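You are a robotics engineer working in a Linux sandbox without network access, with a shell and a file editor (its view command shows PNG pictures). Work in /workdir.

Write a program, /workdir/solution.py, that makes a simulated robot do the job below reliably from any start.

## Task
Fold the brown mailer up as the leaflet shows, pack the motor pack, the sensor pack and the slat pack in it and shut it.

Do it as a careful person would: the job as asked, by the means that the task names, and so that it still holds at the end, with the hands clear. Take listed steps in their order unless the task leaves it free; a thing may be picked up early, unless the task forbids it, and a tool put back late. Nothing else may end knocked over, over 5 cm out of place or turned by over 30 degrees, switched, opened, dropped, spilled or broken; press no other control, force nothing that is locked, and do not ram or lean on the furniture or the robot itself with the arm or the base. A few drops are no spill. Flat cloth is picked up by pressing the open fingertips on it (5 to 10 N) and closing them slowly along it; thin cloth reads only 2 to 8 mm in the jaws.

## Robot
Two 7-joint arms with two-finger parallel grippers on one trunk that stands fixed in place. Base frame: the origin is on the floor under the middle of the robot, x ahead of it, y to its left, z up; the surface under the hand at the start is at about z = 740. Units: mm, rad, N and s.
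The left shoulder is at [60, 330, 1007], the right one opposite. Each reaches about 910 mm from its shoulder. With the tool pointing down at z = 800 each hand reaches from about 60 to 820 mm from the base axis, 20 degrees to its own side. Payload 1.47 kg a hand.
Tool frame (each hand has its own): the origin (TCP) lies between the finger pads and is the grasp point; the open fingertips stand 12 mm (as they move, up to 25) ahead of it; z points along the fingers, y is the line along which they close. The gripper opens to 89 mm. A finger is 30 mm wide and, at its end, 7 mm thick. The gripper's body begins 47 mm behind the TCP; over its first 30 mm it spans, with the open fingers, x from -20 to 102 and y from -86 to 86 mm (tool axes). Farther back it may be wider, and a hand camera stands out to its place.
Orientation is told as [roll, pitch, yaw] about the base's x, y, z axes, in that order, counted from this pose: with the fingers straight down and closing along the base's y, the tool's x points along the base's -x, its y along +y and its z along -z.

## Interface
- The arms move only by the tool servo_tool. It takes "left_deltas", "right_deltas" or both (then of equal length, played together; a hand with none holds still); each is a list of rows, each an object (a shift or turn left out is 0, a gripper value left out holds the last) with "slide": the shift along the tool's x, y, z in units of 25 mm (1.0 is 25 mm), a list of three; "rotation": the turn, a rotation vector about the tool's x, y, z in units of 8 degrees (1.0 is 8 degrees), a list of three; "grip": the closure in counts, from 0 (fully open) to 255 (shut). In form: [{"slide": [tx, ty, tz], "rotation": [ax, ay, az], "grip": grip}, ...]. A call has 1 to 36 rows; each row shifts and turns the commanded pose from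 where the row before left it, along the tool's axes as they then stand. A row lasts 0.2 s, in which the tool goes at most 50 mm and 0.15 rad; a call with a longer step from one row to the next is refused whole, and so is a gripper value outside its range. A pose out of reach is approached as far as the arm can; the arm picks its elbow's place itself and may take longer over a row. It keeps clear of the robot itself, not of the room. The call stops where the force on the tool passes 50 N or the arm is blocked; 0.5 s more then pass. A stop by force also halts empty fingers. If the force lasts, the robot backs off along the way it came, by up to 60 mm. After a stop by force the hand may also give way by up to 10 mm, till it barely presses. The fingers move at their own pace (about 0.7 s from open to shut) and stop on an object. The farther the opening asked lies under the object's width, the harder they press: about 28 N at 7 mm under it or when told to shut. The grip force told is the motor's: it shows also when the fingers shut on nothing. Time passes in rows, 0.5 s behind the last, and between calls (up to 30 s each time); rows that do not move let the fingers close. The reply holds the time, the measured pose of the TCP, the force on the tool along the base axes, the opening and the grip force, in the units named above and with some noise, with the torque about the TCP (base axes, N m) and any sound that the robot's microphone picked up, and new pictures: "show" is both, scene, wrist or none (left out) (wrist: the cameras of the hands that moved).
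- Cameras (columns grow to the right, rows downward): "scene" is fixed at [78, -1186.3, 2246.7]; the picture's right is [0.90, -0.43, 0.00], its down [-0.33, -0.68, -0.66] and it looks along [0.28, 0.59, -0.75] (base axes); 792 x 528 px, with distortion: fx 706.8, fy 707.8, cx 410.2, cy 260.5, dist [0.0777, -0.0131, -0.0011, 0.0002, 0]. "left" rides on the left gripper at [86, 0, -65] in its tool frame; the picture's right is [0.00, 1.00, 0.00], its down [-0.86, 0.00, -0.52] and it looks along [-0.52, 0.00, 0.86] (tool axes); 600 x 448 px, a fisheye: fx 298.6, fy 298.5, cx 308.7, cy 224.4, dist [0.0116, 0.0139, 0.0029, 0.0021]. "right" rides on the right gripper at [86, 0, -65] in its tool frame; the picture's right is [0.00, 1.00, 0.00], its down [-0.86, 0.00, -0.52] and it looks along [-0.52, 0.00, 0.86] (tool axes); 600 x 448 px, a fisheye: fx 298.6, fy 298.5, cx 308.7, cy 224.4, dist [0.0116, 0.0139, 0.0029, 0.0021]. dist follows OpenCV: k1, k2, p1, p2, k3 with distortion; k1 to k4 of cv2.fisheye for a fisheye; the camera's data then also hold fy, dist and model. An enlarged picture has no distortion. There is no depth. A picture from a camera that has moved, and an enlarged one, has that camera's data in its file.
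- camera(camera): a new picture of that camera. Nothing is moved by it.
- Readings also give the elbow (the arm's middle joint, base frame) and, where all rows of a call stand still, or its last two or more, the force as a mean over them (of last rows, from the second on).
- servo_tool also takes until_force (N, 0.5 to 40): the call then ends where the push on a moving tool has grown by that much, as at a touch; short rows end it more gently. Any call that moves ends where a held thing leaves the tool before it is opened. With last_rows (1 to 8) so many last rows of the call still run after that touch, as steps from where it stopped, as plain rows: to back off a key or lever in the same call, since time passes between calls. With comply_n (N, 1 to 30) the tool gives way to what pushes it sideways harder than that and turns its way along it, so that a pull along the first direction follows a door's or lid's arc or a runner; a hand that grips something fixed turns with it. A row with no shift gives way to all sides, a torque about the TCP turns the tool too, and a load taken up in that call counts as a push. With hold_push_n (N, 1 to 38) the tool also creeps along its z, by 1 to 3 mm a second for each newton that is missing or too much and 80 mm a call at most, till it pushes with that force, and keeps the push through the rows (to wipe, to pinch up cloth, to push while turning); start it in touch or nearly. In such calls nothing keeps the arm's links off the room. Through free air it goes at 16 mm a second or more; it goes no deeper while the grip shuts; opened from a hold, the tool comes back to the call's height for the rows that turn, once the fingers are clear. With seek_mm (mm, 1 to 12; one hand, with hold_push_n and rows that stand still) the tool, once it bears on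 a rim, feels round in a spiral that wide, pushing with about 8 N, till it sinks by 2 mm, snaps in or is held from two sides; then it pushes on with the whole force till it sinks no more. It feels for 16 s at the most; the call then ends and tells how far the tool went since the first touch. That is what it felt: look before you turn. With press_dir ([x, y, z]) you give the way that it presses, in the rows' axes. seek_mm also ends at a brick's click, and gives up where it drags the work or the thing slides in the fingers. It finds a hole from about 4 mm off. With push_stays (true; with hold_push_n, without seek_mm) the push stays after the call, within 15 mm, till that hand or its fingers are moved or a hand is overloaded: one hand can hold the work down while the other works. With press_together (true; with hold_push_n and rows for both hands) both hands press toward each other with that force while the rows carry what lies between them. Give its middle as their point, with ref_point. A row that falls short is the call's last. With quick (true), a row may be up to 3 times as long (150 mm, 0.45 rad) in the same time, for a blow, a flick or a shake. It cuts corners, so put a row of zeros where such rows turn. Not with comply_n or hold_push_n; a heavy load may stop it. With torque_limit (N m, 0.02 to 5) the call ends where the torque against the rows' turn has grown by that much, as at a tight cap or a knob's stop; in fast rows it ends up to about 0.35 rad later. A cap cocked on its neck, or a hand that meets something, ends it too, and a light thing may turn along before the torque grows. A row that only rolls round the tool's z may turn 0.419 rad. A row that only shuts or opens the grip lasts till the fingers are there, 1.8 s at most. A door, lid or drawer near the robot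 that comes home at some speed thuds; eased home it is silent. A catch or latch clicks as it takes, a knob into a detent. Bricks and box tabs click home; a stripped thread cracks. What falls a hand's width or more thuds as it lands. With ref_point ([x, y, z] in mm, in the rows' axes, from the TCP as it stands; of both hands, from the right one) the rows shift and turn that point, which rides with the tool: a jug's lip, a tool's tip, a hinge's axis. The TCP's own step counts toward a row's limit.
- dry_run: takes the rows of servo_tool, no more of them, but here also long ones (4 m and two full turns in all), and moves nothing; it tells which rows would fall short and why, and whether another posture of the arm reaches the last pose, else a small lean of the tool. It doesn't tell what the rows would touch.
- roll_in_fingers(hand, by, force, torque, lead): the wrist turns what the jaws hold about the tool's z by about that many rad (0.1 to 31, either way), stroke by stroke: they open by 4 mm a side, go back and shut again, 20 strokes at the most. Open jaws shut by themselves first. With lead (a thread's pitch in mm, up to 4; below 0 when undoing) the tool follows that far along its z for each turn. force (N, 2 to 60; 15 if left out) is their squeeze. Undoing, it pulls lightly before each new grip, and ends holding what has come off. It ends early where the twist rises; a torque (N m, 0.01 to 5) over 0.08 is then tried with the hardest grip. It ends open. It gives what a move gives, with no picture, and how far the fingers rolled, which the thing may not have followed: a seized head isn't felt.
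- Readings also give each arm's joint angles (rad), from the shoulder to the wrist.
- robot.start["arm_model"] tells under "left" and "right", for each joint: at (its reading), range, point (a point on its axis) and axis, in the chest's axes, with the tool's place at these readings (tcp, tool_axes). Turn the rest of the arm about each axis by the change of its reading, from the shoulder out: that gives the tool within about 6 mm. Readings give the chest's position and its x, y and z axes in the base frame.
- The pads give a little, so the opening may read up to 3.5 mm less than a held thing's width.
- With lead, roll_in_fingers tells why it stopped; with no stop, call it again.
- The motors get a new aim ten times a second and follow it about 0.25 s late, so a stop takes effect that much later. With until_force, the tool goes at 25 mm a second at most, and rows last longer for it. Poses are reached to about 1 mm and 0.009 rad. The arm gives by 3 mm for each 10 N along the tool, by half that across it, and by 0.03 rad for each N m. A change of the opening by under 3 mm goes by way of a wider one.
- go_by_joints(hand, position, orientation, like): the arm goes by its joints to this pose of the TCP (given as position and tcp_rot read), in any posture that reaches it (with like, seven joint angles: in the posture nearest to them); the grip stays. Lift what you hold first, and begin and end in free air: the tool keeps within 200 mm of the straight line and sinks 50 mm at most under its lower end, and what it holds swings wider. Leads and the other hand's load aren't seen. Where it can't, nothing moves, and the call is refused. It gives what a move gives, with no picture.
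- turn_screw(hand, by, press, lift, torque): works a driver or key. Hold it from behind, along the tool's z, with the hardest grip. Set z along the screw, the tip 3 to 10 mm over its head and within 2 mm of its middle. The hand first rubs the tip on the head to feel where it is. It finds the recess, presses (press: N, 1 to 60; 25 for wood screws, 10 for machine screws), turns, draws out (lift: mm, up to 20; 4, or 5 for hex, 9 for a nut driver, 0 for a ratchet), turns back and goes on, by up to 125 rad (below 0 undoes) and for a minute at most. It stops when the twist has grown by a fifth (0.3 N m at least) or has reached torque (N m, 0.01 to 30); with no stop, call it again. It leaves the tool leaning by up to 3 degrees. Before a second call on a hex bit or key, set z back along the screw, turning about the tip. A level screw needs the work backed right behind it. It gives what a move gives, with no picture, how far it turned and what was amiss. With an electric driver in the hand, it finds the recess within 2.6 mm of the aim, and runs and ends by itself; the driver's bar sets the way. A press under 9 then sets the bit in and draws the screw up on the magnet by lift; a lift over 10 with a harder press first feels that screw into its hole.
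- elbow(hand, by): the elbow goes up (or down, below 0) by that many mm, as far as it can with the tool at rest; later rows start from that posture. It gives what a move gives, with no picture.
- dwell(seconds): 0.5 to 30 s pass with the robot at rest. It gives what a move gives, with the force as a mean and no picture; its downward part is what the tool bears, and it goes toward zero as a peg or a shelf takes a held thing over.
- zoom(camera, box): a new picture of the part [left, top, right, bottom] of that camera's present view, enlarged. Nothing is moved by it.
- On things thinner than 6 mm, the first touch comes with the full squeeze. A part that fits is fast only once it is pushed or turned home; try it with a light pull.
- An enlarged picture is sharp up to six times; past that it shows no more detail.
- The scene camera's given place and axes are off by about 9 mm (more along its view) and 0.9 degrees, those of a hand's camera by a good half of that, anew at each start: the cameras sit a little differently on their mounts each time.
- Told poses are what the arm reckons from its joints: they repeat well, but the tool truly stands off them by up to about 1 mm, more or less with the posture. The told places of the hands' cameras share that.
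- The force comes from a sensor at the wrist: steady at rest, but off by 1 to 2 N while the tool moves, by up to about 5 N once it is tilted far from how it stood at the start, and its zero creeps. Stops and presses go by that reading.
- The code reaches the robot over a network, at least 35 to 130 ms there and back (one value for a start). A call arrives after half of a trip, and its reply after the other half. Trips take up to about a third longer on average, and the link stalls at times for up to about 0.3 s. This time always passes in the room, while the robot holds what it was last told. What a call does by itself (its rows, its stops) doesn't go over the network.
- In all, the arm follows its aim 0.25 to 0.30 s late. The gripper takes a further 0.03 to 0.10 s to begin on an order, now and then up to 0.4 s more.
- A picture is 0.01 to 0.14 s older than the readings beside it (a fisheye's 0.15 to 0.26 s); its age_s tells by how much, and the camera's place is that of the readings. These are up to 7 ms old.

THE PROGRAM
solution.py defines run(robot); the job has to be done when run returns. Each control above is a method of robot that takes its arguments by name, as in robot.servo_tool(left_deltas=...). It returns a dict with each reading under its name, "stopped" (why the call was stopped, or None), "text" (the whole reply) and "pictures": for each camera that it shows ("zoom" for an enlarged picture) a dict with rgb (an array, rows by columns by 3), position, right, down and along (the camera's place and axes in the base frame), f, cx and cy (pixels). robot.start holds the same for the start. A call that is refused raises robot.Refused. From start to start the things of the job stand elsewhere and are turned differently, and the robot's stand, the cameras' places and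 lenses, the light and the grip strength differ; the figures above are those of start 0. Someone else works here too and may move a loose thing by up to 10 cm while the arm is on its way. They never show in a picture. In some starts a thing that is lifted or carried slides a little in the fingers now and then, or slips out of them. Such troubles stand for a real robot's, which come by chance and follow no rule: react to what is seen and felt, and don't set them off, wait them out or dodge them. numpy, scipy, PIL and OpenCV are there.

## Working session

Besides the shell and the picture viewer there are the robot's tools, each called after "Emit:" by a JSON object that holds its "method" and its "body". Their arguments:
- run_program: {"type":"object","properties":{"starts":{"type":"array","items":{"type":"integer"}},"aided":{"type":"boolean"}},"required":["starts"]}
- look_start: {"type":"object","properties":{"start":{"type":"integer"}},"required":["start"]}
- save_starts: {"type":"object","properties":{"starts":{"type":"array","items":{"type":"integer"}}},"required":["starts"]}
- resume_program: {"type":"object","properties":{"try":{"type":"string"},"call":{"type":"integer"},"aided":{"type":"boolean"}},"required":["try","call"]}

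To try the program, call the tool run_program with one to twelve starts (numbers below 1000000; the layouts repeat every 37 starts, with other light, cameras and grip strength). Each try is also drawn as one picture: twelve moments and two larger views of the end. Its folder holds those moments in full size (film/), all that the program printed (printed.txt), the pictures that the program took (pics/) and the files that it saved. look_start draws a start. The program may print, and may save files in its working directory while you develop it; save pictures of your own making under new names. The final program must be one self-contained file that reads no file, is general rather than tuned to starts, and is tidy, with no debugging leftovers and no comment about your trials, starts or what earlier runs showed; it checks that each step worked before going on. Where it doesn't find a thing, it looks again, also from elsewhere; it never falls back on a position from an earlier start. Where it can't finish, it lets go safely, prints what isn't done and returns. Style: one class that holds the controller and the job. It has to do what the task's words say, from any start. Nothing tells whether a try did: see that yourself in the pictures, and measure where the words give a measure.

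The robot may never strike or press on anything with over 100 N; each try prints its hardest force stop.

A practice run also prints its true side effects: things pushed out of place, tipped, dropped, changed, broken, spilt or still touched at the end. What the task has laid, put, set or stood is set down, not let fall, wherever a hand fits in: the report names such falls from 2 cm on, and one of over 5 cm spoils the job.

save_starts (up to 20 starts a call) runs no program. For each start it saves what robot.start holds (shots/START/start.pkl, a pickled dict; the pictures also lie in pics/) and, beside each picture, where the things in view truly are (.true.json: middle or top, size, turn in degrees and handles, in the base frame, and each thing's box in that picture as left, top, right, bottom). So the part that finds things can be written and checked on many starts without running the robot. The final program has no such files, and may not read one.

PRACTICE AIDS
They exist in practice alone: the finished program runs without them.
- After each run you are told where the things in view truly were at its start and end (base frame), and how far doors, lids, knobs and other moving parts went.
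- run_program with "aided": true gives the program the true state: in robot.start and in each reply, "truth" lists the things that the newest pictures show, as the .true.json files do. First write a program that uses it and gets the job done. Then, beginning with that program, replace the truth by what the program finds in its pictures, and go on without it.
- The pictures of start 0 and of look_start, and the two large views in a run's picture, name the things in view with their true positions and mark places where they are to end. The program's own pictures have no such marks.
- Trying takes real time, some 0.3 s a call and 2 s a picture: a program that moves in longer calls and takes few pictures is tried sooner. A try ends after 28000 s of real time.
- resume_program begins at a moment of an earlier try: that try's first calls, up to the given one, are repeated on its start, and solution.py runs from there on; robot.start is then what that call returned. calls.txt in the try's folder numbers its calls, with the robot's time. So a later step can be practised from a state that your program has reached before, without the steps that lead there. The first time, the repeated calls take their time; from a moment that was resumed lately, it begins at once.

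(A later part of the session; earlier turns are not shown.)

Emit:
{"method": "run_program", "body": {"starts": [408,410,413,414,416,420,422,429,431,432,438,439], "aided": true}}

```text
start 408: the program ran to its end; ended at 936 s after 442 calls; force stops 0; side effects: none; picture: runs/067_start408/film.png
truly, at the start (base frame, mm): brown mailer middle [561.0, -71.0, 741.0], turned -60.0 degrees; motor pack middle [426.0, 152.0, 753.0], turned -71.0 degrees; brown mailer inside top [564.0, -69.0, 743.0], turned -60.0 degrees; sensor pack middle [464.0, 261.0, 750.0], turned 106.0 degrees; slat pack middle [423.0, 347.0, 750.0], turned 142.0 degrees; brown mailer front wall middle [488.0, -113.0, 741.0], turned to 0.0 degrees (shut 90.0, open 0.0); brown mailer left front ear middle [434.0, -18.0, 741.0], turned to -0.0 degrees (shut 90.0, open 0.0); brown mailer right front ear middle [543.0, -206.0, 741.0], turned to -0.0 degrees (shut 90.0, open 0.0); brown mailer left outer wall middle [501.0, 32.0, 741.0], turned to -0.0 degrees (shut 90.0, open 0.0); brown mailer left wall top middle [484.0, 62.0, 741.0], turned to 0.0 degrees (shut 90.0, open 0.0); brown mailer right outer wall middle [620.0, -173.0, 741.0], turned to -0.0 degrees (shut 90.0, open 0.0); brown mailer left inner wall middle [467.0, 90.0, 741.0], turned to 0.0 degrees (shut 90.0, open 0.0); brown mailer back wall middle [634.0, -28.0, 741.0], turned to -0.0 degrees (shut 90.0, open 0.0); brown mailer right wall top middle [638.0, -203.0, 741.0], turned to 0.0 degrees (shut 90.0, open 0.0); brown mailer left back ear middle [578.0, 65.0, 741.0], turned to 0.0 degrees (shut 90.0, open 0.0); brown mailer right back ear middle [687.0, -123.0, 741.0], turned to 0.0 degrees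 (shut 90.0, open 0.0)
truly, at the end (base frame, mm): brown mailer middle [454.0, 39.0, 741.0], turned 90.0 degrees; brown mailer back wall middle [400.0, 39.0, 772.0], turned to 91.3 degrees (shut 90.0, open 0.0); brown mailer lid middle [453.0, 39.0, 800.0], turned to 91.3 degrees (shut 90.0, open 0.0); brown mailer left wall top middle [453.0, -46.0, 802.0], turned to 90.7 degrees (shut 90.0, open 0.0); brown mailer left lid wing middle [452.0, -36.0, 778.0], turned to 96.4 degrees (shut 90.0, open 0.0); brown mailer right wall top middle [454.0, 124.0, 802.0], turned to 91.9 degrees (shut 90.0, open 0.0); brown mailer right lid wing middle [453.0, 113.0, 778.0], turned to 96.2 degrees (shut 90.0, open 0.0); brown mailer left inner wall middle [453.0, -43.0, 772.0], turned to 88.6 degrees (shut 90.0, open 0.0); brown mailer right inner wall middle [454.0, 120.0, 772.0], turned to 87.4 degrees (shut 90.0, open 0.0); brown mailer left outer wall middle [453.0, -50.0, 772.0], turned to 89.5 degrees (shut 90.0, open 0.0); brown mailer right outer wall middle [454.0, 127.0, 772.0], turned to 89.6 degrees (shut 90.0, open 0.0); brown mailer tuck flap middle [505.0, 38.0, 771.0], turned to 88.2 degrees (shut 90.0, open 0.0); brown mailer front wall middle [509.0, 38.0, 772.0], turned to 86.7 degrees (shut 90.0, open 0.0); brown mailer left front ear middle [485.0, -47.0, 772.0], turned to 89.4 degrees (shut 90.0, open 0.0); folded pink t-shirt middle [650.0, 247.0, 771.0], turned -89.0 degrees; folded pink t-shirt middle [658.0, 252.0, 750.0], turned -91.0 degrees
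truly, parts that move: brown mailer front wall turns from 90 (shut) to 0 (open) degrees: 0 at the start, 0 to 135.3 on the way, 86.7 at the end; brown mailer left front ear turns from 90 (shut) to 0 (open) degrees: -0 at the start, -1.9 to 153.7 on the way, 89.4 at the end; brown mailer right front ear turns from 90 (shut) to 0 (open) degrees: -0 at the start, -1.9 to 158 on the way, 89.4 at the end; brown mailer left outer wall turns from 90 (shut) to 0 (open) degrees: -0 at the start, -0.1 to 90.4 on the way, 89.5 at the end; brown mailer left wall top turns from 90 (shut) to 0 (open) degrees: 0 at the start, 0 to 99.3 on the way, 90.7 at the end; brown mailer right outer wall turns from 90 (shut) to 0 (open) degrees: -0 at the start, -0 to 90.4 on the way, 89.6 at the end; brown mailer left inner wall turns from 90 (shut) to 0 (open) degrees: 0 at the start, -0.4 to 109.2 on the way, 88.6 at the end; brown mailer back wall turns from 90 (shut) to 0 (open) degrees: -0 at the start, -0 to 139.8 on the way, 91.3 at the end

start 410: the program ran to its end; ended at 920 s after 434 calls; force stops 0; side effects: none; picture: runs/067_start410/film.png
truly, at the start (base frame, mm): brown mailer middle [611.0, -179.0, 741.0], turned -92.0 degrees; motor pack middle [401.0, -6.0, 753.0], turned -37.0 degrees; brown mailer inside top [615.0, -179.0, 743.0], turned -92.0 degrees; sensor pack middle [469.0, 112.0, 750.0], turned 92.0 degrees; slat pack middle [464.0, 214.0, 750.0], turned -31.0 degrees; folded pink t-shirt middle [650.0, 147.0, 771.0], turned -89.0 degrees; folded pink t-shirt middle [658.0, 152.0, 750.0], turned -91.0 degrees; brown mailer left inner wall middle [619.0, 7.0, 741.0], turned to 0.0 degrees (shut 90.0, open 0.0); brown mailer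 left wall top middle [617.0, -27.0, 741.0], turned to 0.0 degrees (shut 90.0, open 0.0); end sensor middle [570.0, 456.0, 754.0], turned -90.0 degrees; motor clamp middle [500.0, 455.0, 758.0], turned -90.0 degrees; brown mailer left outer wall middle [616.0, -60.0, 741.0], turned to -0.0 degrees (shut 90.0, open 0.0); brown mailer left front ear middle [532.0, -67.0, 741.0], turned to -0.0 degrees (shut 90.0, open 0.0); black thumb nut middle [640.0, 465.0, 747.0], turned 90.0 degrees; brown mailer front wall middle [527.0, -176.0, 741.0], turned to 0.0 degrees (shut 90.0, open 0.0); brown mailer left back ear middle [698.0, -74.0, 741.0], turned to 0.0 degrees (shut 90.0, open 0.0)
truly, at the end (base frame, mm): brown mailer middle [454.0, 39.0, 741.0], turned 91.0 degrees; brown mailer back wall middle [400.0, 38.0, 772.0], turned to 91.3 degrees (shut 90.0, open 0.0); brown mailer lid middle [453.0, 39.0, 800.0], turned to 91.3 degrees (shut 90.0, open 0.0); brown mailer left wall top middle [455.0, -46.0, 803.0], turned to 90.2 degrees (shut 90.0, open 0.0); brown mailer right wall top middle [452.0, 124.0, 802.0], turned to 91.8 degrees (shut 90.0, open 0.0); brown mailer left lid wing middle [454.0, -36.0, 778.0], turned to 94.2 degrees (shut 90.0, open 0.0); brown mailer right lid wing middle [452.0, 115.0, 778.0], turned to 93.0 degrees (shut 90.0, open 0.0); brown mailer left inner wall middle [455.0, -43.0, 773.0], turned to 89.2 degrees (shut 90.0, open 0.0); brown mailer right inner wall middle [452.0, 120.0, 772.0], turned to 87.5 degrees (shut 90.0, open 0.0); brown mailer left outer wall middle [455.0, -50.0, 772.0], turned to 89.5 degrees (shut 90.0, open 0.0); brown mailer right outer wall middle [452.0, 127.0, 772.0], turned to 89.5 degrees (shut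 90.0, open 0.0); brown mailer tuck flap middle [505.0, 40.0, 771.0], turned to 88.3 degrees (shut 90.0, open 0.0); brown mailer front wall middle [509.0, 40.0, 772.0], turned to 87.4 degrees (shut 90.0, open 0.0); folded pink t-shirt middle [650.0, 147.0, 771.0], turned -89.0 degrees; folded pink t-shirt middle [658.0, 152.0, 750.0], turned -91.0 degrees; motor clamp middle [500.0, 455.0, 758.0], turned -90.0 degrees
truly, parts that move: brown mailer left inner wall turns from 90 (shut) to 0 (open) degrees: 0 at the start, -0.4 to 108.8 on the way, 89.2 at the end; brown mailer left wall top turns from 90 (shut) to 0 (open) degrees: 0 at the start, 0 to 98.9 on the way, 90.2 at the end; brown mailer left outer wall turns from 90 (shut) to 0 (open) degrees: -0 at the start, -0.1 to 90.4 on the way, 89.5 at the end; brown mailer left front ear turns from 90 (shut) to 0 (open) degrees: -0 at the start, -3.2 to 158.6 on the way, 89.5 at the end; brown mailer front wall turns from 90 (shut) to 0 (open) degrees: 0 at the start, 0 to 135.9 on the way, 87.4 at the end; brown mailer left back ear turns from 90 (shut) to 0 (open) degrees: 0 at the start, -7 to 156.5 on the way, 89.5 at the end; brown mailer right front ear turns from 90 (shut) to 0 (open) degrees: -0 at the start, -3.2 to 160.7 on the way, 89.5 at the end; brown mailer right inner wall turns from 90 (shut) to 0 (open) degrees: 0 at the start, 0 to 104.6 on the way, 87.5 at the end

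start 413: the program ran to its end; ended at 1040 s after 497 calls; force stops 0; side effects: none; picture: runs/067_start413/film.png
truly, at the start (base frame, mm): brown mailer middle [555.0, -222.0, 741.0], turned -92.0 degrees; motor pack middle [424.0, -75.0, 753.0], turned 1.0 degrees; brown mailer inside top [559.0, -223.0, 743.0], turned -92.0 degrees; sensor pack middle [447.0, 29.0, 750.0], turned 167.0 degrees; slat pack middle [445.0, 134.0, 750.0], turned 167.0 degrees; brown mailer right front ear middle [468.0, -328.0, 741.0], turned to -0.0 degrees (shut 90.0, open 0.0); brown mailer right outer wall middle [551.0, -341.0, 741.0], turned to -0.0 degrees (shut 90.0, open 0.0); brown mailer right wall top middle [550.0, -375.0, 741.0], turned to 0.0 degrees (shut 90.0, open 0.0); brown mailer right inner wall middle [549.0, -408.0, 741.0], turned to 0.0 degrees (shut 90.0, open 0.0); folded pink t-shirt middle [650.0, 97.0, 771.0], turned -89.0 degrees; brown mailer front wall middle [471.0, -220.0, 741.0], turned to 0.0 degrees (shut 90.0, open 0.0); brown mailer right back ear middle [635.0, -334.0, 741.0], turned to 0.0 degrees (shut 90.0, open 0.0); folded pink t-shirt middle [658.0, 102.0, 750.0], turned -91.0 degrees; brown mailer left inner wall middle [561.0, -36.0, 741.0], turned to 0.0 degrees (shut 90.0, open 0.0); brown mailer back wall middle [640.0, -225.0, 741.0], turned to -0.0 degrees (shut 90.0, open 0.0); brown mailer left wall top middle [560.0, -70.0, 741.0], turned to 0.0 degrees (shut 90.0, open 0.0)
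truly, at the end (base frame, mm): brown mailer middle [450.0, -6.0, 741.0], turned 90.0 degrees; brown mailer back wall middle [397.0, -6.0, 772.0], turned to 91.3 degrees (shut 90.0, open 0.0); brown mailer lid middle [450.0, -6.0, 800.0], turned to 91.3 degrees (shut 90.0, open 0.0); brown mailer right wall top middle [450.0, 79.0, 802.0], turned to 90.8 degrees (shut 90.0, open 0.0); brown mailer left wall top middle [450.0, -92.0, 803.0], turned to 87.4 degrees (shut 90.0, open 0.0); brown mailer right lid wing middle [449.0, 69.0, 778.0], turned to 93.8 degrees (shut 90.0, open 0.0); brown mailer left inner wall middle [450.0, -88.0, 773.0], turned to 91.9 degrees (shut 90.0, open 0.0); brown mailer right inner wall middle [450.0, 75.0, 772.0], turned to 88.5 degrees (shut 90.0, open 0.0); brown mailer right outer wall middle [450.0, 82.0, 772.0], turned to 89.5 degrees (shut 90.0, open 0.0); brown mailer left outer wall middle [450.0, -95.0, 772.0], turned to 89.5 degrees (shut 90.0, open 0.0); brown mailer tuck flap middle [501.0, -6.0, 771.0], turned to 88.2 degrees (shut 90.0, open 0.0); brown mailer front wall middle [506.0, -6.0, 772.0], turned to 86.9 degrees (shut 90.0, open 0.0); folded pink t-shirt middle [663.0, 92.0, 771.0], turned -80.0 degrees; folded pink t-shirt middle [674.0, 105.0, 750.0], turned -83.0 degrees; motor clamp middle [500.0, 405.0, 758.0], turned -90.0 degrees; end sensor middle [570.0, 406.0, 754.0], turned -90.0 degrees
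truly, parts that move: brown mailer right front ear turns from 90 (shut) to 0 (open) degrees: -0 at the start, -5.3 to 159.8 on the way, 89.4 at the end; brown mailer right outer wall turns from 90 (shut) to 0 (open) degrees: -0 at the start, -0 to 90.4 on the way, 89.5 at the end; brown mailer right wall top turns from 90 (shut) to 0 (open) degrees: 0 at the start, 0 to 99.4 on the way, 90.8 at the end; brown mailer right inner wall turns from 90 (shut) to 0 (open) degrees: 0 at the start, 0 to 109.1 on the way, 88.5 at the end; brown mailer front wall turns from 90 (shut) to 0 (open) degrees: 0 at the start, 0 to 137.1 on the way, 86.9 at the end; brown mailer right back ear turns from 90 (shut) to 0 (open) degrees: 0 at the start, -1.1 to 149.1 on the way, 89.5 at the end; brown mailer left inner wall turns from 90 (shut) to 0 (open) degrees: 0 at the start, 0 to 109 on the way, 91.9 at the end; brown mailer back wall turns from 90 (shut) to 0 (open) degrees: -0 at the start, -0 to 140.1 on the way, 91.3 at the end

start 414: the program ran to its end; ended at 917 s after 436 calls; force stops 0; side effects: none; picture: runs/067_start414/film.png
truly, at the start (base frame, mm): brown mailer middle [587.0, -270.0, 741.0], turned -127.0 degrees; motor pack middle [463.0, -58.0, 753.0], turned 173.0 degrees; brown mailer inside top [590.0, -272.0, 743.0], turned -127.0 degrees; sensor pack middle [489.0, 185.0, 750.0], turned -152.0 degrees; slat pack middle [494.0, 98.0, 750.0], turned -165.0 degrees; brown mailer right front ear middle [455.0, -307.0, 741.0], turned to -0.0 degrees (shut 90.0, open 0.0); brown mailer right wall top middle [496.0, -392.0, 741.0], turned to 0.0 degrees (shut 90.0, open 0.0); brown mailer right outer wall middle [516.0, -365.0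, 741.0], turned to -0.0 degrees (shut 90.0, open 0.0); brown mailer right inner wall middle [476.0, -419.0, 741.0], turned to 0.0 degrees (shut 90.0, open 0.0); brown mailer front wall middle [520.0, -219.0, 741.0], turned to 0.0 degrees (shut 90.0, open 0.0); brown mailer right back ear middle [589.0, -407.0, 741.0], turned to 0.0 degrees (shut 90.0, open 0.0); folded pink t-shirt middle [700.0, 97.0, 771.0], turned -89.0 degrees; brown mailer back wall middle [655.0, -321.0, 741.0], turned to -0.0 degrees (shut 90.0, open 0.0); folded pink t-shirt middle [708.0, 102.0, 750.0], turned -91.0 degrees; motor clamp middle [550.0, 405.0, 758.0], turned -90.0 degrees; brown mailer right lid wing middle [662.0, -450.0, 741.0], turned to 0.0 degrees (shut 90.0, open 0.0)
truly, at the end (base frame, mm): brown mailer middle [502.0, -8.0, 741.0], turned 90.0 degrees; brown mailer back wall middle [448.0, -8.0, 772.0], turned to 91.3 degrees (shut 90.0, open 0.0); brown mailer lid middle [501.0, -8.0, 800.0], turned to 91.3 degrees (shut 90.0, open 0.0); brown mailer left wall top middle [501.0, -93.0, 803.0], turned to 87.7 degrees (shut 90.0, open 0.0); brown mailer left lid wing middle [500.0, -83.0, 778.0], turned to 95.5 degrees (shut 90.0, open 0.0); brown mailer right wall top middle [502.0, 77.0, 802.0], turned to 91.7 degrees (shut 90.0, open 0.0); brown mailer right lid wing middle [501.0, 66.0, 778.0], turned to 96.8 degrees (shut 90.0, open 0.0); brown mailer left inner wall middle [501.0, -90.0, 773.0], turned to 91.6 degrees (shut 90.0, open 0.0); brown mailer right inner wall middle [502.0, 73.0, 772.0], turned to 87.6 degrees (shut 90.0, open 0.0); brown mailer left outer wall middle [501.0, -97.0, 772.0], turned to 89.5 degrees (shut 90.0, open 0.0); brown mailer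 right outer wall middle [502.0, 80.0, 772.0], turned to 89.5 degrees (shut 90.0, open 0.0); brown mailer tuck flap middle [553.0, -8.0, 771.0], turned to 88.2 degrees (shut 90.0, open 0.0); brown mailer left front ear middle [533.0, -94.0, 772.0], turned to 89.4 degrees (shut 90.0, open 0.0); brown mailer front wall middle [557.0, -8.0, 772.0], turned to 87.0 degrees (shut 90.0, open 0.0); folded pink t-shirt middle [700.0, 97.0, 771.0], turned -89.0 degrees; folded pink t-shirt middle [708.0, 102.0, 750.0], turned -91.0 degrees
truly, parts that move: brown mailer right front ear turns from 90 (shut) to 0 (open) degrees: -0 at the start, -1.1 to 157 on the way, 89.5 at the end; brown mailer right wall top turns from 90 (shut) to 0 (open) degrees: 0 at the start, 0 to 99.5 on the way, 91.7 at the end; brown mailer right outer wall turns from 90 (shut) to 0 (open) degrees: -0 at the start, -0 to 90.4 on the way, 89.5 at the end; brown mailer right inner wall turns from 90 (shut) to 0 (open) degrees: 0 at the start, 0 to 109 on the way, 87.6 at the end; brown mailer front wall turns from 90 (shut) to 0 (open) degrees: 0 at the start, 0 to 134.9 on the way, 87 at the end; brown mailer right back ear turns from 90 (shut) to 0 (open) degrees: 0 at the start, -1.2 to 151.6 on the way, 89.5 at the end; brown mailer back wall turns from 90 (shut) to 0 (open) degrees: -0 at the start, -0 to 140.5 on the way, 91.3 at the end; brown mailer right lid wing turns from 90 (shut) to 0 (open) degrees: 0 at the start, 0 to 164.3 on the way, 96.8 at the end

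start 416: the program ran to its end; ended at 977 s after 459 calls; force stops 0; side effects: none; picture: runs/067_start416/film.png
truly, at the start (base frame, mm): brown mailer middle [588.0, -286.0, 741.0], turned 39.0 degrees; motor pack middle [423.0, -5.0, 753.0], turned 72.0 degrees; brown mailer inside top [586.0, -283.0, 743.0], turned 39.0 degrees; sensor pack middle [446.0, 230.0, 750.0], turned 171.0 degrees; slat pack middle [451.0, 156.0, 750.0], turned -92.0 degrees; brown mailer left lid wing middle [406.0, -217.0, 741.0], turned to 0.0 degrees (shut 90.0, open 0.0); brown mailer left back ear middle [452.0, -289.0, 741.0], turned to 0.0 degrees (shut 90.0, open 0.0); brown mailer lid middle [483.0, -155.0, 741.0], turned to -0.0 degrees (shut 90.0, open 0.0); brown mailer tuck flap middle [434.0, -94.0, 741.0], turned to -0.0 degrees (shut 90.0, open 0.0); brown mailer back wall middle [535.0, -220.0, 741.0], turned to -0.0 degrees (shut 90.0, open 0.0); brown mailer left outer wall middle [496.0, -361.0, 741.0], turned to -0.0 degrees (shut 90.0, open 0.0); brown mailer left wall top middle [469.0, -382.0, 741.0], turned to 0.0 degrees (shut 90.0, open 0.0); brown mailer right lid wing middle [561.0, -93.0, 741.0], turned to 0.0 degrees (shut 90.0, open 0.0); brown mailer left inner wall middle [443.0, -403.0, 741.0], turned to 0.0 degrees (shut 90.0, open 0.0); brown mailer right back ear middle [621.0, -153.0, 741.0], turned to 0.0 degrees (shut 90.0, open 0.0); folded pink t-shirt middle [650.0, 147.0, 771.0], turned -89.0 degrees
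truly, at the end (base frame, mm): brown mailer middle [453.0, 41.0, 741.0], turned 90.0 degrees; brown mailer back wall middle [400.0, 41.0, 772.0], turned to 91.3 degrees (shut 90.0, open 0.0); brown mailer lid middle [453.0, 41.0, 800.0], turned to 91.3 degrees (shut 90.0, open 0.0); brown mailer left wall top middle [454.0, -44.0, 802.0], turned to 90.9 degrees (shut 90.0, open 0.0); brown mailer right wall top middle [453.0, 127.0, 802.0], turned to 91.8 degrees (shut 90.0, open 0.0); brown mailer right lid wing middle [452.0, 117.0, 778.0], turned to 93.5 degrees (shut 90.0, open 0.0); brown mailer left inner wall middle [454.0, -40.0, 772.0], turned to 88.4 degrees (shut 90.0, open 0.0); brown mailer right inner wall middle [453.0, 123.0, 772.0], turned to 87.5 degrees (shut 90.0, open 0.0); brown mailer left outer wall middle [454.0, -47.0, 772.0], turned to 89.5 degrees (shut 90.0, open 0.0); brown mailer right outer wall middle [453.0, 130.0, 772.0], turned to 89.5 degrees (shut 90.0, open 0.0); brown mailer tuck flap middle [505.0, 42.0, 771.0], turned to 88.2 degrees (shut 90.0, open 0.0); brown mailer front wall middle [509.0, 42.0, 772.0], turned to 87.1 degrees (shut 90.0, open 0.0); brown mailer left front ear middle [485.0, -44.0, 772.0], turned to 89.5 degrees (shut 90.0, open 0.0); folded pink t-shirt middle [650.0, 147.0, 771.0], turned -89.0 degrees; folded pink t-shirt middle [658.0, 152.0, 750.0], turned -91.0 degrees; motor clamp middle [500.0, 455.0, 758.0], turned -90.0 degrees
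truly, parts that move: brown mailer left lid wing turns from 90 (shut) to 0 (open) degrees: 0 at the start, 0 to 158.9 on the way, 93.6 at the end; brown mailer left back ear turns from 90 (shut) to 0 (open) degrees: 0 at the start, -7.4 to 158 on the way, 89.5 at the end; brown mailer lid turns from 90 (shut) to 0 (open) degrees: -0 at the start, -3.1 to 91.3 on the way, 91.3 at the end; brown mailer tuck flap turns from 90 (shut) to 0 (open) degrees: -0 at the start, -0 to 101.3 on the way, 88.2 at the end; brown mailer back wall turns from 90 (shut) to 0 (open) degrees: -0 at the start, -0 to 139.8 on the way, 91.3 at the end; brown mailer left outer wall turns from 90 (shut) to 0 (open) degrees: -0 at the start, -0.1 to 90.4 on the way, 89.5 at the end; brown mailer left wall top turns from 90 (shut) to 0 (open) degrees: 0 at the start, -0.3 to 99.6 on the way, 90.9 at the end; brown mailer right lid wing turns from 90 (shut) to 0 (open) degrees: 0 at the start, 0 to 159.2 on the way, 93.5 at the end

start 420: the program ran to its end; ended at 989 s after 457 calls; force stops 0; side effects: none; picture: runs/067_start420/film.png
truly, at the start (base frame, mm): brown mailer middle [548.0, -173.0, 741.0], turned -137.0 degrees; motor pack middle [511.0, 101.0, 753.0], turned -31.0 degrees; brown mailer inside top [551.0, -176.0, 743.0], turned -137.0 degrees; sensor pack middle [454.0, 194.0, 750.0], turned -70.0 degrees; slat pack middle [505.0, 272.0, 750.0], turned 16.0 degrees; folded pink t-shirt middle [700.0, 197.0, 771.0], turned -89.0 degrees; folded pink t-shirt middle [708.0, 202.0, 750.0], turned -91.0 degrees; brown mailer right front ear middle [412.0, -186.0, 741.0], turned to -0.0 degrees (shut 90.0, open 0.0); brown mailer right outer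 wall middle [461.0, -254.0, 741.0], turned to -0.0 degrees (shut 90.0, open 0.0); brown mailer right wall top middle [436.0, -277.0, 741.0], turned to 0.0 degrees (shut 90.0, open 0.0); brown mailer front wall middle [491.0, -111.0, 741.0], turned to 0.0 degrees (shut 90.0, open 0.0); brown mailer right inner wall middle [412.0, -300.0, 741.0], turned to 0.0 degrees (shut 90.0, open 0.0); brown mailer right back ear middle [525.0, -308.0, 741.0], turned to 0.0 degrees (shut 90.0, open 0.0); brown mailer back wall middle [606.0, -235.0, 741.0], turned to -0.0 degrees (shut 90.0, open 0.0); brown mailer left front ear middle [571.0, -38.0, 741.0], turned to -0.0 degrees (shut 90.0, open 0.0); motor clamp middle [550.0, 505.0, 758.0], turned -90.0 degrees
truly, at the end (base frame, mm): brown mailer back wall middle [453.0, 37.0, 772.0], turned to 91.2 degrees (shut 90.0, open 0.0); brown mailer lid middle [506.0, 39.0, 800.0], turned to 91.3 degrees (shut 90.0, open 0.0); brown mailer right wall top middle [503.0, 124.0, 803.0], turned to 88.4 degrees (shut 90.0, open 0.0); brown mailer left wall top middle [509.0, -46.0, 803.0], turned to 79.3 degrees (shut 90.0, open 0.0); brown mailer right lid wing middle [502.0, 114.0, 778.0], turned to 93.0 degrees (shut 90.0, open 0.0); brown mailer right inner wall middle [503.0, 120.0, 773.0], turned to 90.9 degrees (shut 90.0, open 0.0); brown mailer left inner wall middle [509.0, -43.0, 774.0], turned to 99.9 degrees (shut 90.0, open 0.0); brown mailer right outer wall middle [503.0, 127.0, 772.0], turned to 89.5 degrees (shut 90.0, open 0.0); brown mailer left outer wall middle [509.0, -50.0, 772.0], turned to 89.6 degrees (shut 90.0, open 0.0); brown mailer tuck flap middle [557.0, 41.0, 771.0], turned to 88.1 degrees (shut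 90.0, open 0.0); brown mailer right front ear middle [536.0, 125.0, 773.0], turned to 89.5 degrees (shut 90.0, open 0.0); brown mailer front wall middle [563.0, 41.0, 771.0], turned to 83.6 degrees (shut 90.0, open 0.0); brown mailer left front ear middle [543.0, -45.0, 773.0], turned to 89.4 degrees (shut 90.0, open 0.0); folded pink t-shirt middle [700.0, 197.0, 771.0], turned -89.0 degrees; folded pink t-shirt middle [708.0, 202.0, 750.0], turned -91.0 degrees; motor clamp middle [550.0, 505.0, 758.0], turned -90.0 degrees
truly, parts that move: brown mailer right front ear turns from 90 (shut) to 0 (open) degrees: -0 at the start, -5.6 to 160 on the way, 89.5 at the end; brown mailer right outer wall turns from 90 (shut) to 0 (open) degrees: -0 at the start, -0 to 90.4 on the way, 89.5 at the end; brown mailer right wall top turns from 90 (shut) to 0 (open) degrees: 0 at the start, 0 to 98.9 on the way, 88.4 at the end; brown mailer front wall turns from 90 (shut) to 0 (open) degrees: 0 at the start, 0 to 137.3 on the way, 83.6 at the end; brown mailer right inner wall turns from 90 (shut) to 0 (open) degrees: 0 at the start, 0 to 107.4 on the way, 90.9 at the end; brown mailer right back ear turns from 90 (shut) to 0 (open) degrees: 0 at the start, -1 to 147.3 on the way, 89.5 at the end; brown mailer back wall turns from 90 (shut) to 0 (open) degrees: -0 at the start, -0 to 139.4 on the way, 91.2 at the end; brown mailer left front ear turns from 90 (shut) to 0 (open) degrees: -0 at the start, -5.6 to 158.4 on the way, 89.4 at the end

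start 422: the program ran to its end; ended at 964 s after 443 calls; force stops 0; side effects: none; picture: runs/067_start422/film.png
truly, at the start (base frame, mm): brown mailer middle [535.0, -283.0, 741.0], turned -70.0 degrees; motor pack middle [447.0, -32.0, 753.0], turned 124.0 degrees; brown mailer inside top [538.0, -282.0, 743.0], turned -70.0 degrees; sensor pack middle [416.0, 86.0, 750.0], turned 69.0 degrees; slat pack middle [432.0, 198.0, 750.0], turned -150.0 degrees; folded pink t-shirt middle [650.0, 97.0, 771.0], turned -89.0 degrees; folded pink t-shirt middle [658.0, 102.0, 750.0], turned -91.0 degrees; brown mailer left front ear middle [420.0, -209.0, 741.0], turned to -0.0 degrees (shut 90.0, open 0.0); brown mailer front wall middle [456.0, -312.0, 741.0], turned to 0.0 degrees (shut 90.0, open 0.0); brown mailer left inner wall middle [471.0, -108.0, 741.0], turned to 0.0 degrees (shut 90.0, open 0.0); brown mailer left outer wall middle [494.0, -171.0, 741.0], turned to -0.0 degrees (shut 90.0, open 0.0); brown mailer left wall top middle [483.0, -140.0, 741.0], turned to 0.0 degrees (shut 90.0, open 0.0); motor clamp middle [500.0, 405.0, 758.0], turned -90.0 degrees; brown mailer right front ear middle [494.0, -414.0, 741.0], turned to -0.0 degrees (shut 90.0, open 0.0); brown mailer left back ear middle [576.0, -153.0, 741.0], turned to 0.0 degrees (shut 90.0, open 0.0); brown mailer back wall middle [614.0, -254.0, 741.0], turned to -0.0 degrees (shut 90.0, open 0.0)
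truly, at the end (base frame, mm): brown mailer middle [449.0, -5.0, 741.0], turned 89.0 degrees; brown mailer back wall middle [396.0, -5.0, 772.0], turned to 91.3 degrees (shut 90.0, open 0.0); brown mailer lid middle [449.0, -5.0, 800.0], turned to 91.3 degrees (shut 90.0, open 0.0); brown mailer right wall top middle [450.0, 80.0, 803.0], turned to 90.1 degrees (shut 90.0, open 0.0); brown mailer left wall top middle [448.0, -90.0, 802.0], turned to 91.0 degrees (shut 90.0, open 0.0); brown mailer right lid wing middle [449.0, 70.0, 778.0], turned to 95.6 degrees (shut 90.0, open 0.0); brown mailer left lid wing middle [447.0, -80.0, 778.0], turned to 95.3 degrees (shut 90.0, open 0.0); brown mailer right inner wall middle [450.0, 76.0, 773.0], turned to 89.2 degrees (shut 90.0, open 0.0); brown mailer left inner wall middle [448.0, -87.0, 772.0], turned to 88.3 degrees (shut 90.0, open 0.0); brown mailer right outer wall middle [450.0, 83.0, 772.0], turned to 89.5 degrees (shut 90.0, open 0.0); brown mailer left outer wall middle [448.0, -94.0, 772.0], turned to 89.5 degrees (shut 90.0, open 0.0); brown mailer tuck flap middle [500.0, -6.0, 771.0], turned to 88.3 degrees (shut 90.0, open 0.0); brown mailer front wall middle [504.0, -6.0, 772.0], turned to 87.4 degrees (shut 90.0, open 0.0); brown mailer left front ear middle [480.0, -91.0, 772.0], turned to 89.5 degrees (shut 90.0, open 0.0); folded pink t-shirt middle [651.0, 117.0, 771.0], turned -100.0 degrees; motor clamp middle [500.0, 405.0, 758.0], turned -90.0 degrees
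truly, parts that move: brown mailer left front ear turns from 90 (shut) to 0 (open) degrees: -0 at the start, -3.5 to 155.4 on the way, 89.5 at the end; brown mailer front wall turns from 90 (shut) to 0 (open) degrees: 0 at the start, 0 to 136.3 on the way, 87.4 at the end; brown mailer left inner wall turns from 90 (shut) to 0 (open) degrees: 0 at the start, -0.1 to 108.7 on the way, 88.3 at the end; brown mailer left outer wall turns from 90 (shut) to 0 (open) degrees: -0 at the start, -1.6 to 90.4 on the way, 89.5 at the end; brown mailer left wall top turns from 90 (shut) to 0 (open) degrees: 0 at the start, -0.3 to 99.5 on the way, 91 at the end; brown mailer right front ear turns from 90 (shut) to 0 (open) degrees: -0 at the start, -3.5 to 159 on the way, 89.5 at the end; brown mailer left back ear turns from 90 (shut) to 0 (open) degrees: 0 at the start, -8.6 to 160.2 on the way, 89.5 at the end; brown mailer back wall turns from 90 (shut) to 0 (open) degrees: -0 at the start, -0 to 140.3 on the way, 91.3 at the end

start 429: the program ran to its end; ended at 935 s after 436 calls; force stops 0; side effects: none; picture: runs/067_start429/film.png
truly, at the start (base frame, mm): brown mailer middle [577.0, -309.0, 741.0], turned -150.0 degrees; motor pack middle [457.0, -79.0, 753.0], turned -26.0 degrees; brown mailer inside top [579.0, -312.0, 743.0], turned -150.0 degrees; sensor pack middle [382.0, -79.0, 750.0], turned -4.0 degrees; slat pack middle [415.0, 83.0, 750.0], turned -121.0 degrees; brown mailer right front ear middle [441.0, -292.0, 741.0], turned to -0.0 degrees (shut 90.0, open 0.0); brown mailer right wall top middle [445.0, -386.0, 741.0], turned to 0.0 degrees (shut 90.0, open 0.0); brown mailer right outer wall middle [475.0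, -369.0, 741.0], turned to -0.0 degrees (shut 90.0, open 0.0); brown mailer right inner wall middle [417.0, -403.0, 741.0], turned to 0.0 degrees (shut 90.0, open 0.0); brown mailer front wall middle [535.0, -236.0, 741.0], turned to 0.0 degrees (shut 90.0, open 0.0); brown mailer right back ear middle [526.0, -435.0, 741.0], turned to 0.0 degrees (shut 90.0, open 0.0); folded pink t-shirt middle [650.0, 47.0, 771.0], turned -89.0 degrees; brown mailer back wall middle [620.0, -382.0, 741.0], turned to -0.0 degrees (shut 90.0, open 0.0); folded pink t-shirt middle [658.0, 52.0, 750.0], turned -91.0 degrees; brown mailer right lid wing middle [577.0, -504.0, 741.0], turned to 0.0 degrees (shut 90.0, open 0.0); brown mailer left front ear middle [629.0, -182.0, 741.0], turned to -0.0 degrees (shut 90.0, open 0.0)
truly, at the end (base frame, mm): brown mailer middle [443.0, -55.0, 741.0], turned 89.0 degrees; brown mailer back wall middle [389.0, -54.0, 772.0], turned to 91.3 degrees (shut 90.0, open 0.0); brown mailer lid middle [442.0, -55.0, 800.0], turned to 91.3 degrees (shut 90.0, open 0.0); brown mailer left wall top middle [441.0, -140.0, 802.0], turned to 91.0 degrees (shut 90.0, open 0.0); brown mailer right wall top middle [444.0, 30.0, 802.0], turned to 91.9 degrees (shut 90.0, open 0.0); brown mailer left lid wing middle [440.0, -130.0, 778.0], turned to 95.4 degrees (shut 90.0, open 0.0); brown mailer right lid wing middle [443.0, 20.0, 778.0], turned to 95.0 degrees (shut 90.0, open 0.0); brown mailer left inner wall middle [441.0, -137.0, 772.0], turned to 88.3 degrees (shut 90.0, open 0.0); brown mailer right inner wall middle [444.0, 26.0, 772.0], turned to 87.4 degrees (shut 90.0, open 0.0); brown mailer left outer wall middle [441.0, -144.0, 772.0],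 turned to 89.5 degrees (shut 90.0, open 0.0); brown mailer right outer wall middle [444.0, 33.0, 772.0], turned to 89.6 degrees (shut 90.0, open 0.0); brown mailer tuck flap middle [494.0, -56.0, 771.0], turned to 88.3 degrees (shut 90.0, open 0.0); brown mailer front wall middle [498.0, -56.0, 772.0], turned to 87.6 degrees (shut 90.0, open 0.0); folded pink t-shirt middle [664.0, 45.0, 771.0], turned -80.0 degrees; motor clamp middle [500.0, 355.0, 758.0], turned -90.0 degrees; folded pink t-shirt middle [675.0, 58.0, 750.0], turned -82.0 degrees
truly, parts that move: brown mailer right front ear turns from 90 (shut) to 0 (open) degrees: -0 at the start, -3.9 to 157.7 on the way, 89.5 at the end; brown mailer right wall top turns from 90 (shut) to 0 (open) degrees: 0 at the start, 0 to 99.4 on the way, 91.9 at the end; brown mailer right outer wall turns from 90 (shut) to 0 (open) degrees: -0 at the start, -0 to 90.4 on the way, 89.6 at the end; brown mailer right inner wall turns from 90 (shut) to 0 (open) degrees: 0 at the start, 0 to 102.8 on the way, 87.4 at the end; brown mailer front wall turns from 90 (shut) to 0 (open) degrees: 0 at the start, 0 to 136.5 on the way, 87.6 at the end; brown mailer right back ear turns from 90 (shut) to 0 (open) degrees: 0 at the start, -1.3 to 150.4 on the way, 89.5 at the end; brown mailer back wall turns from 90 (shut) to 0 (open) degrees: -0 at the start, -0 to 140.2 on the way, 91.3 at the end; brown mailer right lid wing turns from 90 (shut) to 0 (open) degrees: 0 at the start, 0 to 161.6 on the way, 95 at the end

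start 431: the program ran to its end; ended at 930 s after 443 calls; force stops 0; side effects: none; picture: runs/067_start431/film.png
truly, at the start (base frame, mm): brown mailer middle [639.0, -279.0, 741.0], turned 126.0 degrees; motor pack middle [481.0, -15.0, 753.0], turned -56.0 degrees; brown mailer inside top [635.0, -281.0, 743.0], turned 126.0 degrees; sensor pack middle [477.0, 66.0, 750.0], turned -88.0 degrees; slat pack middle [459.0, 217.0, 750.0], turned 34.0 degrees; brown mailer back wall middle [570.0, -329.0, 741.0], turned to -0.0 degrees (shut 90.0, open 0.0); brown mailer lid middle [503.0, -378.0, 741.0], turned to -0.0 degrees (shut 90.0, open 0.0); brown mailer left back ear middle [635.0, -416.0, 741.0], turned to 0.0 degrees (shut 90.0, open 0.0); brown mailer left lid wing middle [561.0, -458.0, 741.0], turned to 0.0 degrees (shut 90.0, open 0.0); brown mailer right back ear middle [507.0, -240.0, 741.0], turned to 0.0 degrees (shut 90.0, open 0.0); brown mailer right lid wing middle [444.0, -297.0, 741.0], turned to 0.0 degrees (shut 90.0, open 0.0); brown mailer left outer wall middle [709.0, -375.0, 741.0], turned to -0.0 degrees (shut 90.0, open 0.0); brown mailer tuck flap middle [439.0, -424.0, 741.0], turned to -0.0 degrees (shut 90.0, open 0.0); brown mailer right outer wall middle [568.0, -183.0, 741.0], turned to -0.0 degrees (shut 90.0, open 0.0); folded pink t-shirt middle [700.0, 97.0, 771.0], turned -89.0 degrees; brown mailer left wall top middle [729.0, -403.0, 741.0], turned to 0.0 degrees (shut 90.0, open 0.0)
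truly, at the end (base frame, mm): brown mailer middle [502.0, -8.0, 741.0], turned 90.0 degrees; brown mailer back wall middle [449.0, -7.0, 772.0], turned to 91.3 degrees (shut 90.0, open 0.0); brown mailer lid middle [502.0, -8.0, 800.0], turned to 91.3 degrees (shut 90.0, open 0.0); brown mailer right wall top middle [503.0, 78.0, 802.0], turned to 91.8 degrees (shut 90.0, open 0.0); brown mailer right lid wing middle [502.0, 67.0, 778.0], turned to 96.6 degrees (shut 90.0, open 0.0); brown mailer left wall top middle [502.0, -93.0, 803.0], turned to 89.9 degrees (shut 90.0, open 0.0); brown mailer right inner wall middle [503.0, 74.0, 772.0], turned to 87.5 degrees (shut 90.0, open 0.0); brown mailer left inner wall middle [502.0, -89.0, 773.0], turned to 89.4 degrees (shut 90.0, open 0.0); brown mailer right outer wall middle [503.0, 81.0, 772.0], turned to 89.5 degrees (shut 90.0, open 0.0); brown mailer left outer wall middle [502.0, -96.0, 772.0], turned to 89.5 degrees (shut 90.0, open 0.0); brown mailer tuck flap middle [554.0, -8.0, 771.0], turned to 88.2 degrees (shut 90.0, open 0.0); brown mailer front wall middle [558.0, -8.0, 772.0], turned to 86.6 degrees (shut 90.0, open 0.0); brown mailer left front ear middle [534.0, -93.0, 772.0], turned to 89.4 degrees (shut 90.0, open 0.0); folded pink t-shirt middle [700.0, 97.0, 771.0], turned -89.0 degrees; folded pink t-shirt middle [708.0, 102.0, 750.0], turned -91.0 degrees; motor clamp middle [550.0, 405.0, 758.0], turned -90.0 degrees
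truly, parts that move: brown mailer back wall turns from 90 (shut) to 0 (open) degrees: -0 at the start, -0 to 139.9 on the way, 91.3 at the end; brown mailer lid turns from 90 (shut) to 0 (open) degrees: -0 at the start, -3.4 to 91.3 on the way, 91.3 at the end; brown mailer left back ear turns from 90 (shut) to 0 (open) degrees: 0 at the start, -7.8 to 158.1 on the way, 89.5 at the end; brown mailer left lid wing turns from 90 (shut) to 0 (open) degrees: 0 at the start, 0 to 164.1 on the way, 96.5 at the end; brown mailer right back ear turns from 90 (shut) to 0 (open) degrees: 0 at the start, -1.1 to 149.8 on the way, 89.5 at the end; brown mailer right lid wing turns from 90 (shut) to 0 (open) degrees: 0 at the start, 0 to 163.6 on the way, 96.6 at the end; brown mailer left outer wall turns from 90 (shut) to 0 (open) degrees: -0 at the start, -0.1 to 90.4 on the way, 89.5 at the end; brown mailer tuck flap turns from 90 (shut) to 0 (open) degrees: -0 at the start, -0 to 103.7 on the way, 88.2 at the end

start 432: the program ran to its end; ended at 198 s after 113 calls; force stops 0; side effects: none; picture: runs/067_start432/film.png
truly, at the start (base frame, mm): brown mailer middle [515.0, -118.0, 741.0], turned -99.0 degrees; motor pack middle [461.0, 123.0, 753.0], turned -174.0 degrees; brown mailer inside top [519.0, -119.0, 743.0], turned -99.0 degrees; sensor pack middle [507.0, 235.0, 750.0], turned -107.0 degrees; slat pack middle [463.0, 322.0, 750.0], turned 62.0 degrees; brown mailer front wall middle [432.0, -104.0, 741.0], turned to 0.0 degrees (shut 90.0, open 0.0); brown mailer right front ear middle [415.0, -212.0, 741.0], turned to -0.0 degrees (shut 90.0, open 0.0); brown mailer left front ear middle [451.0, 3.0, 741.0], turned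 to -0.0 degrees (shut 90.0, open 0.0); brown mailer right outer wall middle [495.0, -236.0, 741.0], turned to -0.0 degrees (shut 90.0, open 0.0); brown mailer left outer wall middle [535.0, -1.0, 741.0], turned to -0.0 degrees (shut 90.0, open 0.0); brown mailer back wall middle [598.0, -132.0, 741.0], turned to -0.0 degrees (shut 90.0, open 0.0); brown mailer right wall top middle [490.0, -269.0, 741.0], turned to 0.0 degrees (shut 90.0, open 0.0); brown mailer left wall top middle [540.0, 33.0, 741.0], turned to 0.0 degrees (shut 90.0, open 0.0); brown mailer right back ear middle [579.0, -239.0, 741.0], turned to 0.0 degrees (shut 90.0, open 0.0); brown mailer left back ear middle [615.0, -25.0, 741.0], turned to 0.0 degrees (shut 90.0, open 0.0); brown mailer right inner wall middle [484.0, -302.0, 741.0], turned to 0.0 degrees (shut 90.0, open 0.0)
truly, at the end (base frame, mm): brown mailer middle [515.0, -118.0, 741.0], turned -99.0 degrees; motor pack middle [461.0, 123.0, 753.0], turned -174.0 degrees; brown mailer inside top [519.0, -119.0, 743.0], turned -99.0 degrees; sensor pack middle [507.0, 235.0, 750.0], turned -107.0 degrees; slat pack middle [446.0, 534.0, 750.0], turned 91.0 degrees; guide rail middle [630.0, 750.0, 746.0], turned 0.0 degrees; brown mailer right back ear middle [579.0, -239.0, 741.0], turned to 0.0 degrees (shut 90.0, open 0.0); brown mailer right inner wall middle [484.0, -302.0, 741.0], turned to 0.0 degrees (shut 90.0, open 0.0); brown mailer right lid wing middle [664.0, -244.0, 741.0], turned to 0.0 degrees (shut 90.0, open 0.0); brown mailer right wall top middle [490.0, -269.0, 741.0], turned to 0.0 degrees (shut 90.0, open 0.0); pink t-shirt middle [563.0, -513.0, 760.0], its own corners (two of the hem, then the upper outer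 ends) [[656.0, -585.0, 796.0], [661.0, -530.0, 749.0], [649.0, -431.0, 781.0], [490.0, -635.0, 780.0]], the middle of its top edge [445.0, -398.0, 773.0], 32% lying open; brown mailer right outer wall middle [495.0, -236.0, 741.0], turned to -0.0 degrees (shut 90.0, open 0.0); laundry basket middle [675.0, -513.0, 775.0], turned -90.0 degrees; brown mailer back wall middle [598.0, -132.0, 741.0], turned to -0.0 degrees (shut 90.0, open 0.0); brown mailer lid middle [680.0, -146.0, 741.0], turned to -0.0 degrees (shut 90.0, open 0.0); brown mailer right front ear middle [415.0, -212.0, 741.0], turned to -0.0 degrees (shut 90.0, open 0.0)
truly, parts that move: brown mailer front wall turns from 90 (shut) to 0 (open) degrees: 0 at the start, 0 to 0 on the way, 0 at the end; brown mailer right front ear turns from 90 (shut) to 0 (open) degrees: -0 at the start, -0 to -0 on the way, -0 at the end; brown mailer left front ear turns from 90 (shut) to 0 (open) degrees: -0 at the start, -0 to -0 on the way, -0 at the end; brown mailer right outer wall turns from 90 (shut) to 0 (open) degrees: -0 at the start, -0 to -0 on the way, -0 at the end; brown mailer left outer wall turns from 90 (shut) to 0 (open) degrees: -0 at the start, -0 to -0 on the way, -0 at the end; brown mailer back wall turns from 90 (shut) to 0 (open) degrees: -0 at the start, -0 to -0 on the way, -0 at the end; brown mailer right wall top turns from 90 (shut) to 0 (open) degrees: 0 at the start, 0 to 0 on the way, 0 at the end; brown mailer left wall top turns from 90 (shut) to 0 (open) degrees: 0 at the start, 0 to 0 on the way, 0 at the end

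start 438: the program ran to its end; ended at 476 s after 232 calls; force stops 0; side effects: none; picture: runs/067_start438/film.png
truly, at the start (base frame, mm): brown mailer middle [544.0, -112.0, 741.0], turned -92.0 degrees; motor pack middle [556.0, 264.0, 753.0], turned -161.0 degrees; brown mailer inside top [548.0, -112.0, 743.0], turned -92.0 degrees; sensor pack middle [478.0, 60.0, 750.0], turned 175.0 degrees; slat pack middle [524.0, 177.0, 750.0], turned -113.0 degrees; brown mailer right front ear middle [456.0, -217.0, 741.0], turned to -0.0 degrees (shut 90.0, open 0.0); brown mailer front wall middle [460.0, -108.0, 741.0], turned to -0.0 degrees (shut 90.0, open 0.0); brown mailer right outer wall middle [539.0, -230.0, 741.0], turned to -0.0 degrees (shut 90.0, open 0.0); brown mailer right wall top middle [537.0, -264.0, 741.0], turned to 0.0 degrees (shut 90.0, open 0.0); brown mailer right inner wall middle [536.0, -297.0, 741.0], turned to 0.0 degrees (shut 90.0, open 0.0); brown mailer left front ear middle [465.0, 1.0, 741.0], turned to -0.0 degrees (shut 90.0, open 0.0); brown mailer right back ear middle [622.0, -224.0, 741.0], turned to 0.0 degrees (shut 90.0, open 0.0); brown mailer back wall middle [628.0, -115.0, 741.0], turned to -0.0 degrees (shut 90.0, open 0.0); brown mailer left inner wall middle [552.0, 74.0, 741.0], turned to 0.0 degrees (shut 90.0, open 0.0); brown mailer left outer wall middle [549.0, 7.0, 741.0], turned to -0.0 degrees (shut 90.0, open 0.0); motor clamp middle [600.0, 455.0, 758.0], turned -90.0 degrees
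truly, at the end (base frame, mm): brown mailer middle [538.0, -115.0, 741.0], turned 90.0 degrees; motor pack middle [556.0, 264.0, 753.0], turned -161.0 degrees; brown mailer inside top [534.0, -115.0, 743.0], turned 90.0 degrees; sensor pack middle [496.0, 345.0, 750.0], turned -90.0 degrees; slat pack middle [497.0, 435.0, 750.0], turned -90.0 degrees; brown mailer right inner wall middle [537.0, 71.0, 742.0], turned to 0.7 degrees (shut 90.0, open 0.0); brown mailer right wall top middle [537.0, 37.0, 742.0], turned to 1.0 degrees (shut 90.0, open 0.0); brown mailer right front ear middle [596.0, -7.0, 770.0], turned to -0.8 degrees (shut 90.0, open 0.0); brown mailer right lid wing middle [467.0, -16.0, 854.0], turned to 1.5 degrees (shut 90.0, open 0.0); brown mailer right outer wall middle [537.0, 4.0, 742.0], turned to 0.0 degrees (shut 90.0, open 0.0); brown mailer right back ear middle [494.0, -12.0, 773.0], turned to 39.3 degrees (shut 90.0, open 0.0); folded pink t-shirt middle [750.0, 147.0, 771.0], turned -89.0 degrees; folded pink t-shirt middle [758.0, 152.0, 750.0], turned -91.0 degrees; brown mailer lid middle [467.0, -115.0, 854.0], turned to 1.1 degrees (shut 90.0, open 0.0); brown mailer front wall middle [596.0, -115.0, 771.0], turned to 81.4 degrees (shut 90.0, open 0.0); brown mailer tuck flap middle [456.0, -116.0, 932.0], turned to 0.8 degrees (shut 90.0, open 0.0)
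truly, parts that move: brown mailer right front ear turns from 90 (shut) to 0 (open) degrees: -0 at the start, -5 to -0 on the way, -0.8 at the end; brown mailer front wall turns from 90 (shut) to 0 (open) degrees: -0 at the start, -0 to 137 on the way, 81.4 at the end; brown mailer right outer wall turns from 90 (shut) to 0 (open) degrees: -0 at the start, -0.6 to 2.1 on the way, 0 at the end; brown mailer right wall top turns from 90 (shut) to 0 (open) degrees: 0 at the start, 0 to 1.1 on the way, 1 at the end; brown mailer right inner wall turns from 90 (shut) to 0 (open) degrees: 0 at the start, 0 to 0.8 on the way, 0.7 at the end; brown mailer left front ear turns from 90 (shut) to 0 (open) degrees: -0 at the start, -5 to -0 on the way, -0.8 at the end; brown mailer right back ear turns from 90 (shut) to 0 (open) degrees: 0 at the start, -1.2 to 66 on the way, 39.3 at the end; brown mailer back wall turns from 90 (shut) to 0 (open) degrees: -0 at the start, -0 to 140.1 on the way, 80.9 at the end

start 439: the program ran to its end; ended at 974 s after 434 calls; force stops 0; side effects: none; picture: runs/067_start439/film.png
truly, at the start (base frame, mm): brown mailer middle [526.0, -247.0, 741.0], turned -114.0 degrees; motor pack middle [452.0, -14.0, 753.0], turned 164.0 degrees; brown mailer inside top [530.0, -249.0, 743.0], turned -114.0 degrees; sensor pack middle [395.0, -124.0, 750.0], turned 174.0 degrees; slat pack middle [429.0, 74.0, 750.0], turned 76.0 degrees; brown mailer right front ear middle [406.0, -312.0, 741.0], turned to -0.0 degrees (shut 90.0, open 0.0); brown mailer right outer wall middle [477.0, -356.0, 741.0], turned to -0.0 degrees (shut 90.0, open 0.0); brown mailer right wall top middle [463.0, -386.0, 741.0], turned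 to 0.0 degrees (shut 90.0, open 0.0); brown mailer front wall middle [450.0, -213.0, 741.0], turned to 0.0 degrees (shut 90.0, open 0.0); brown mailer right inner wall middle [450.0, -417.0, 741.0], turned to 0.0 degrees (shut 90.0, open 0.0); brown mailer left front ear middle [495.0, -114.0, 741.0], turned to -0.0 degrees (shut 90.0, open 0.0); brown mailer right back ear middle [557.0, -381.0, 741.0], turned to 0.0 degrees (shut 90.0, open 0.0); brown mailer back wall middle [603.0, -282.0, 741.0], turned to -0.0 degrees (shut 90.0, open 0.0); folded pink t-shirt middle [650.0, 97.0, 771.0], turned -89.0 degrees; brown mailer left inner wall middle [603.0, -78.0, 741.0], turned to 0.0 degrees (shut 90.0, open 0.0); brown mailer left wall top middle [589.0, -108.0, 741.0], turned to 0.0 degrees (shut 90.0, open 0.0)
truly, at the end (base frame, mm): brown mailer middle [450.0, -6.0, 741.0], turned 90.0 degrees; brown mailer back wall middle [397.0, -6.0, 772.0], turned to 91.3 degrees (shut 90.0, open 0.0); brown mailer lid middle [450.0, -6.0, 800.0], turned to 91.3 degrees (shut 90.0, open 0.0); brown mailer right wall top middle [451.0, 79.0, 803.0], turned to 87.7 degrees (shut 90.0, open 0.0); brown mailer left wall top middle [450.0, -92.0, 803.0], turned to 89.1 degrees (shut 90.0, open 0.0); brown mailer right lid wing middle [450.0, 68.0, 778.0], turned to 95.2 degrees (shut 90.0, open 0.0); brown mailer right inner wall middle [451.0, 75.0, 773.0], turned to 91.7 degrees (shut 90.0, open 0.0); brown mailer left inner wall middle [450.0, -88.0, 773.0], turned to 90.2 degrees (shut 90.0, open 0.0); brown mailer right outer wall middle [451.0, 82.0, 772.0], turned to 89.5 degrees (shut 90.0, open 0.0); brown mailer left outer wall middle [450.0, -95.0, 772.0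], turned to 89.5 degrees (shut 90.0, open 0.0); brown mailer tuck flap middle [502.0, -7.0, 771.0], turned to 88.3 degrees (shut 90.0, open 0.0); brown mailer front wall middle [505.0, -7.0, 772.0], turned to 87.4 degrees (shut 90.0, open 0.0); folded pink t-shirt middle [650.0, 97.0, 771.0], turned -89.0 degrees; folded pink t-shirt middle [658.0, 102.0, 750.0], turned -91.0 degrees; motor clamp middle [500.0, 405.0, 758.0], turned -90.0 degrees; end sensor middle [570.0, 406.0, 754.0], turned -90.0 degrees
truly, parts that move: brown mailer right front ear turns from 90 (shut) to 0 (open) degrees: -0 at the start, -6.3 to 157.6 on the way, 89.5 at the end; brown mailer right outer wall turns from 90 (shut) to 0 (open) degrees: -0 at the start, -0 to 90.4 on the way, 89.5 at the end; brown mailer right wall top turns from 90 (shut) to 0 (open) degrees: 0 at the start, 0 to 99.2 on the way, 87.7 at the end; brown mailer front wall turns from 90 (shut) to 0 (open) degrees: 0 at the start, 0 to 137.7 on the way, 87.4 at the end; brown mailer right inner wall turns from 90 (shut) to 0 (open) degrees: 0 at the start, 0 to 104.5 on the way, 91.7 at the end; brown mailer left front ear turns from 90 (shut) to 0 (open) degrees: -0 at the start, -6.3 to 156.8 on the way, 89.5 at the end; brown mailer right back ear turns from 90 (shut) to 0 (open) degrees: 0 at the start, -1.1 to 149.1 on the way, 89.5 at the end; brown mailer back wall turns from 90 (shut) to 0 (open) degrees: -0 at the start, -0 to 140.1 on the way, 91.3 at the end
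```

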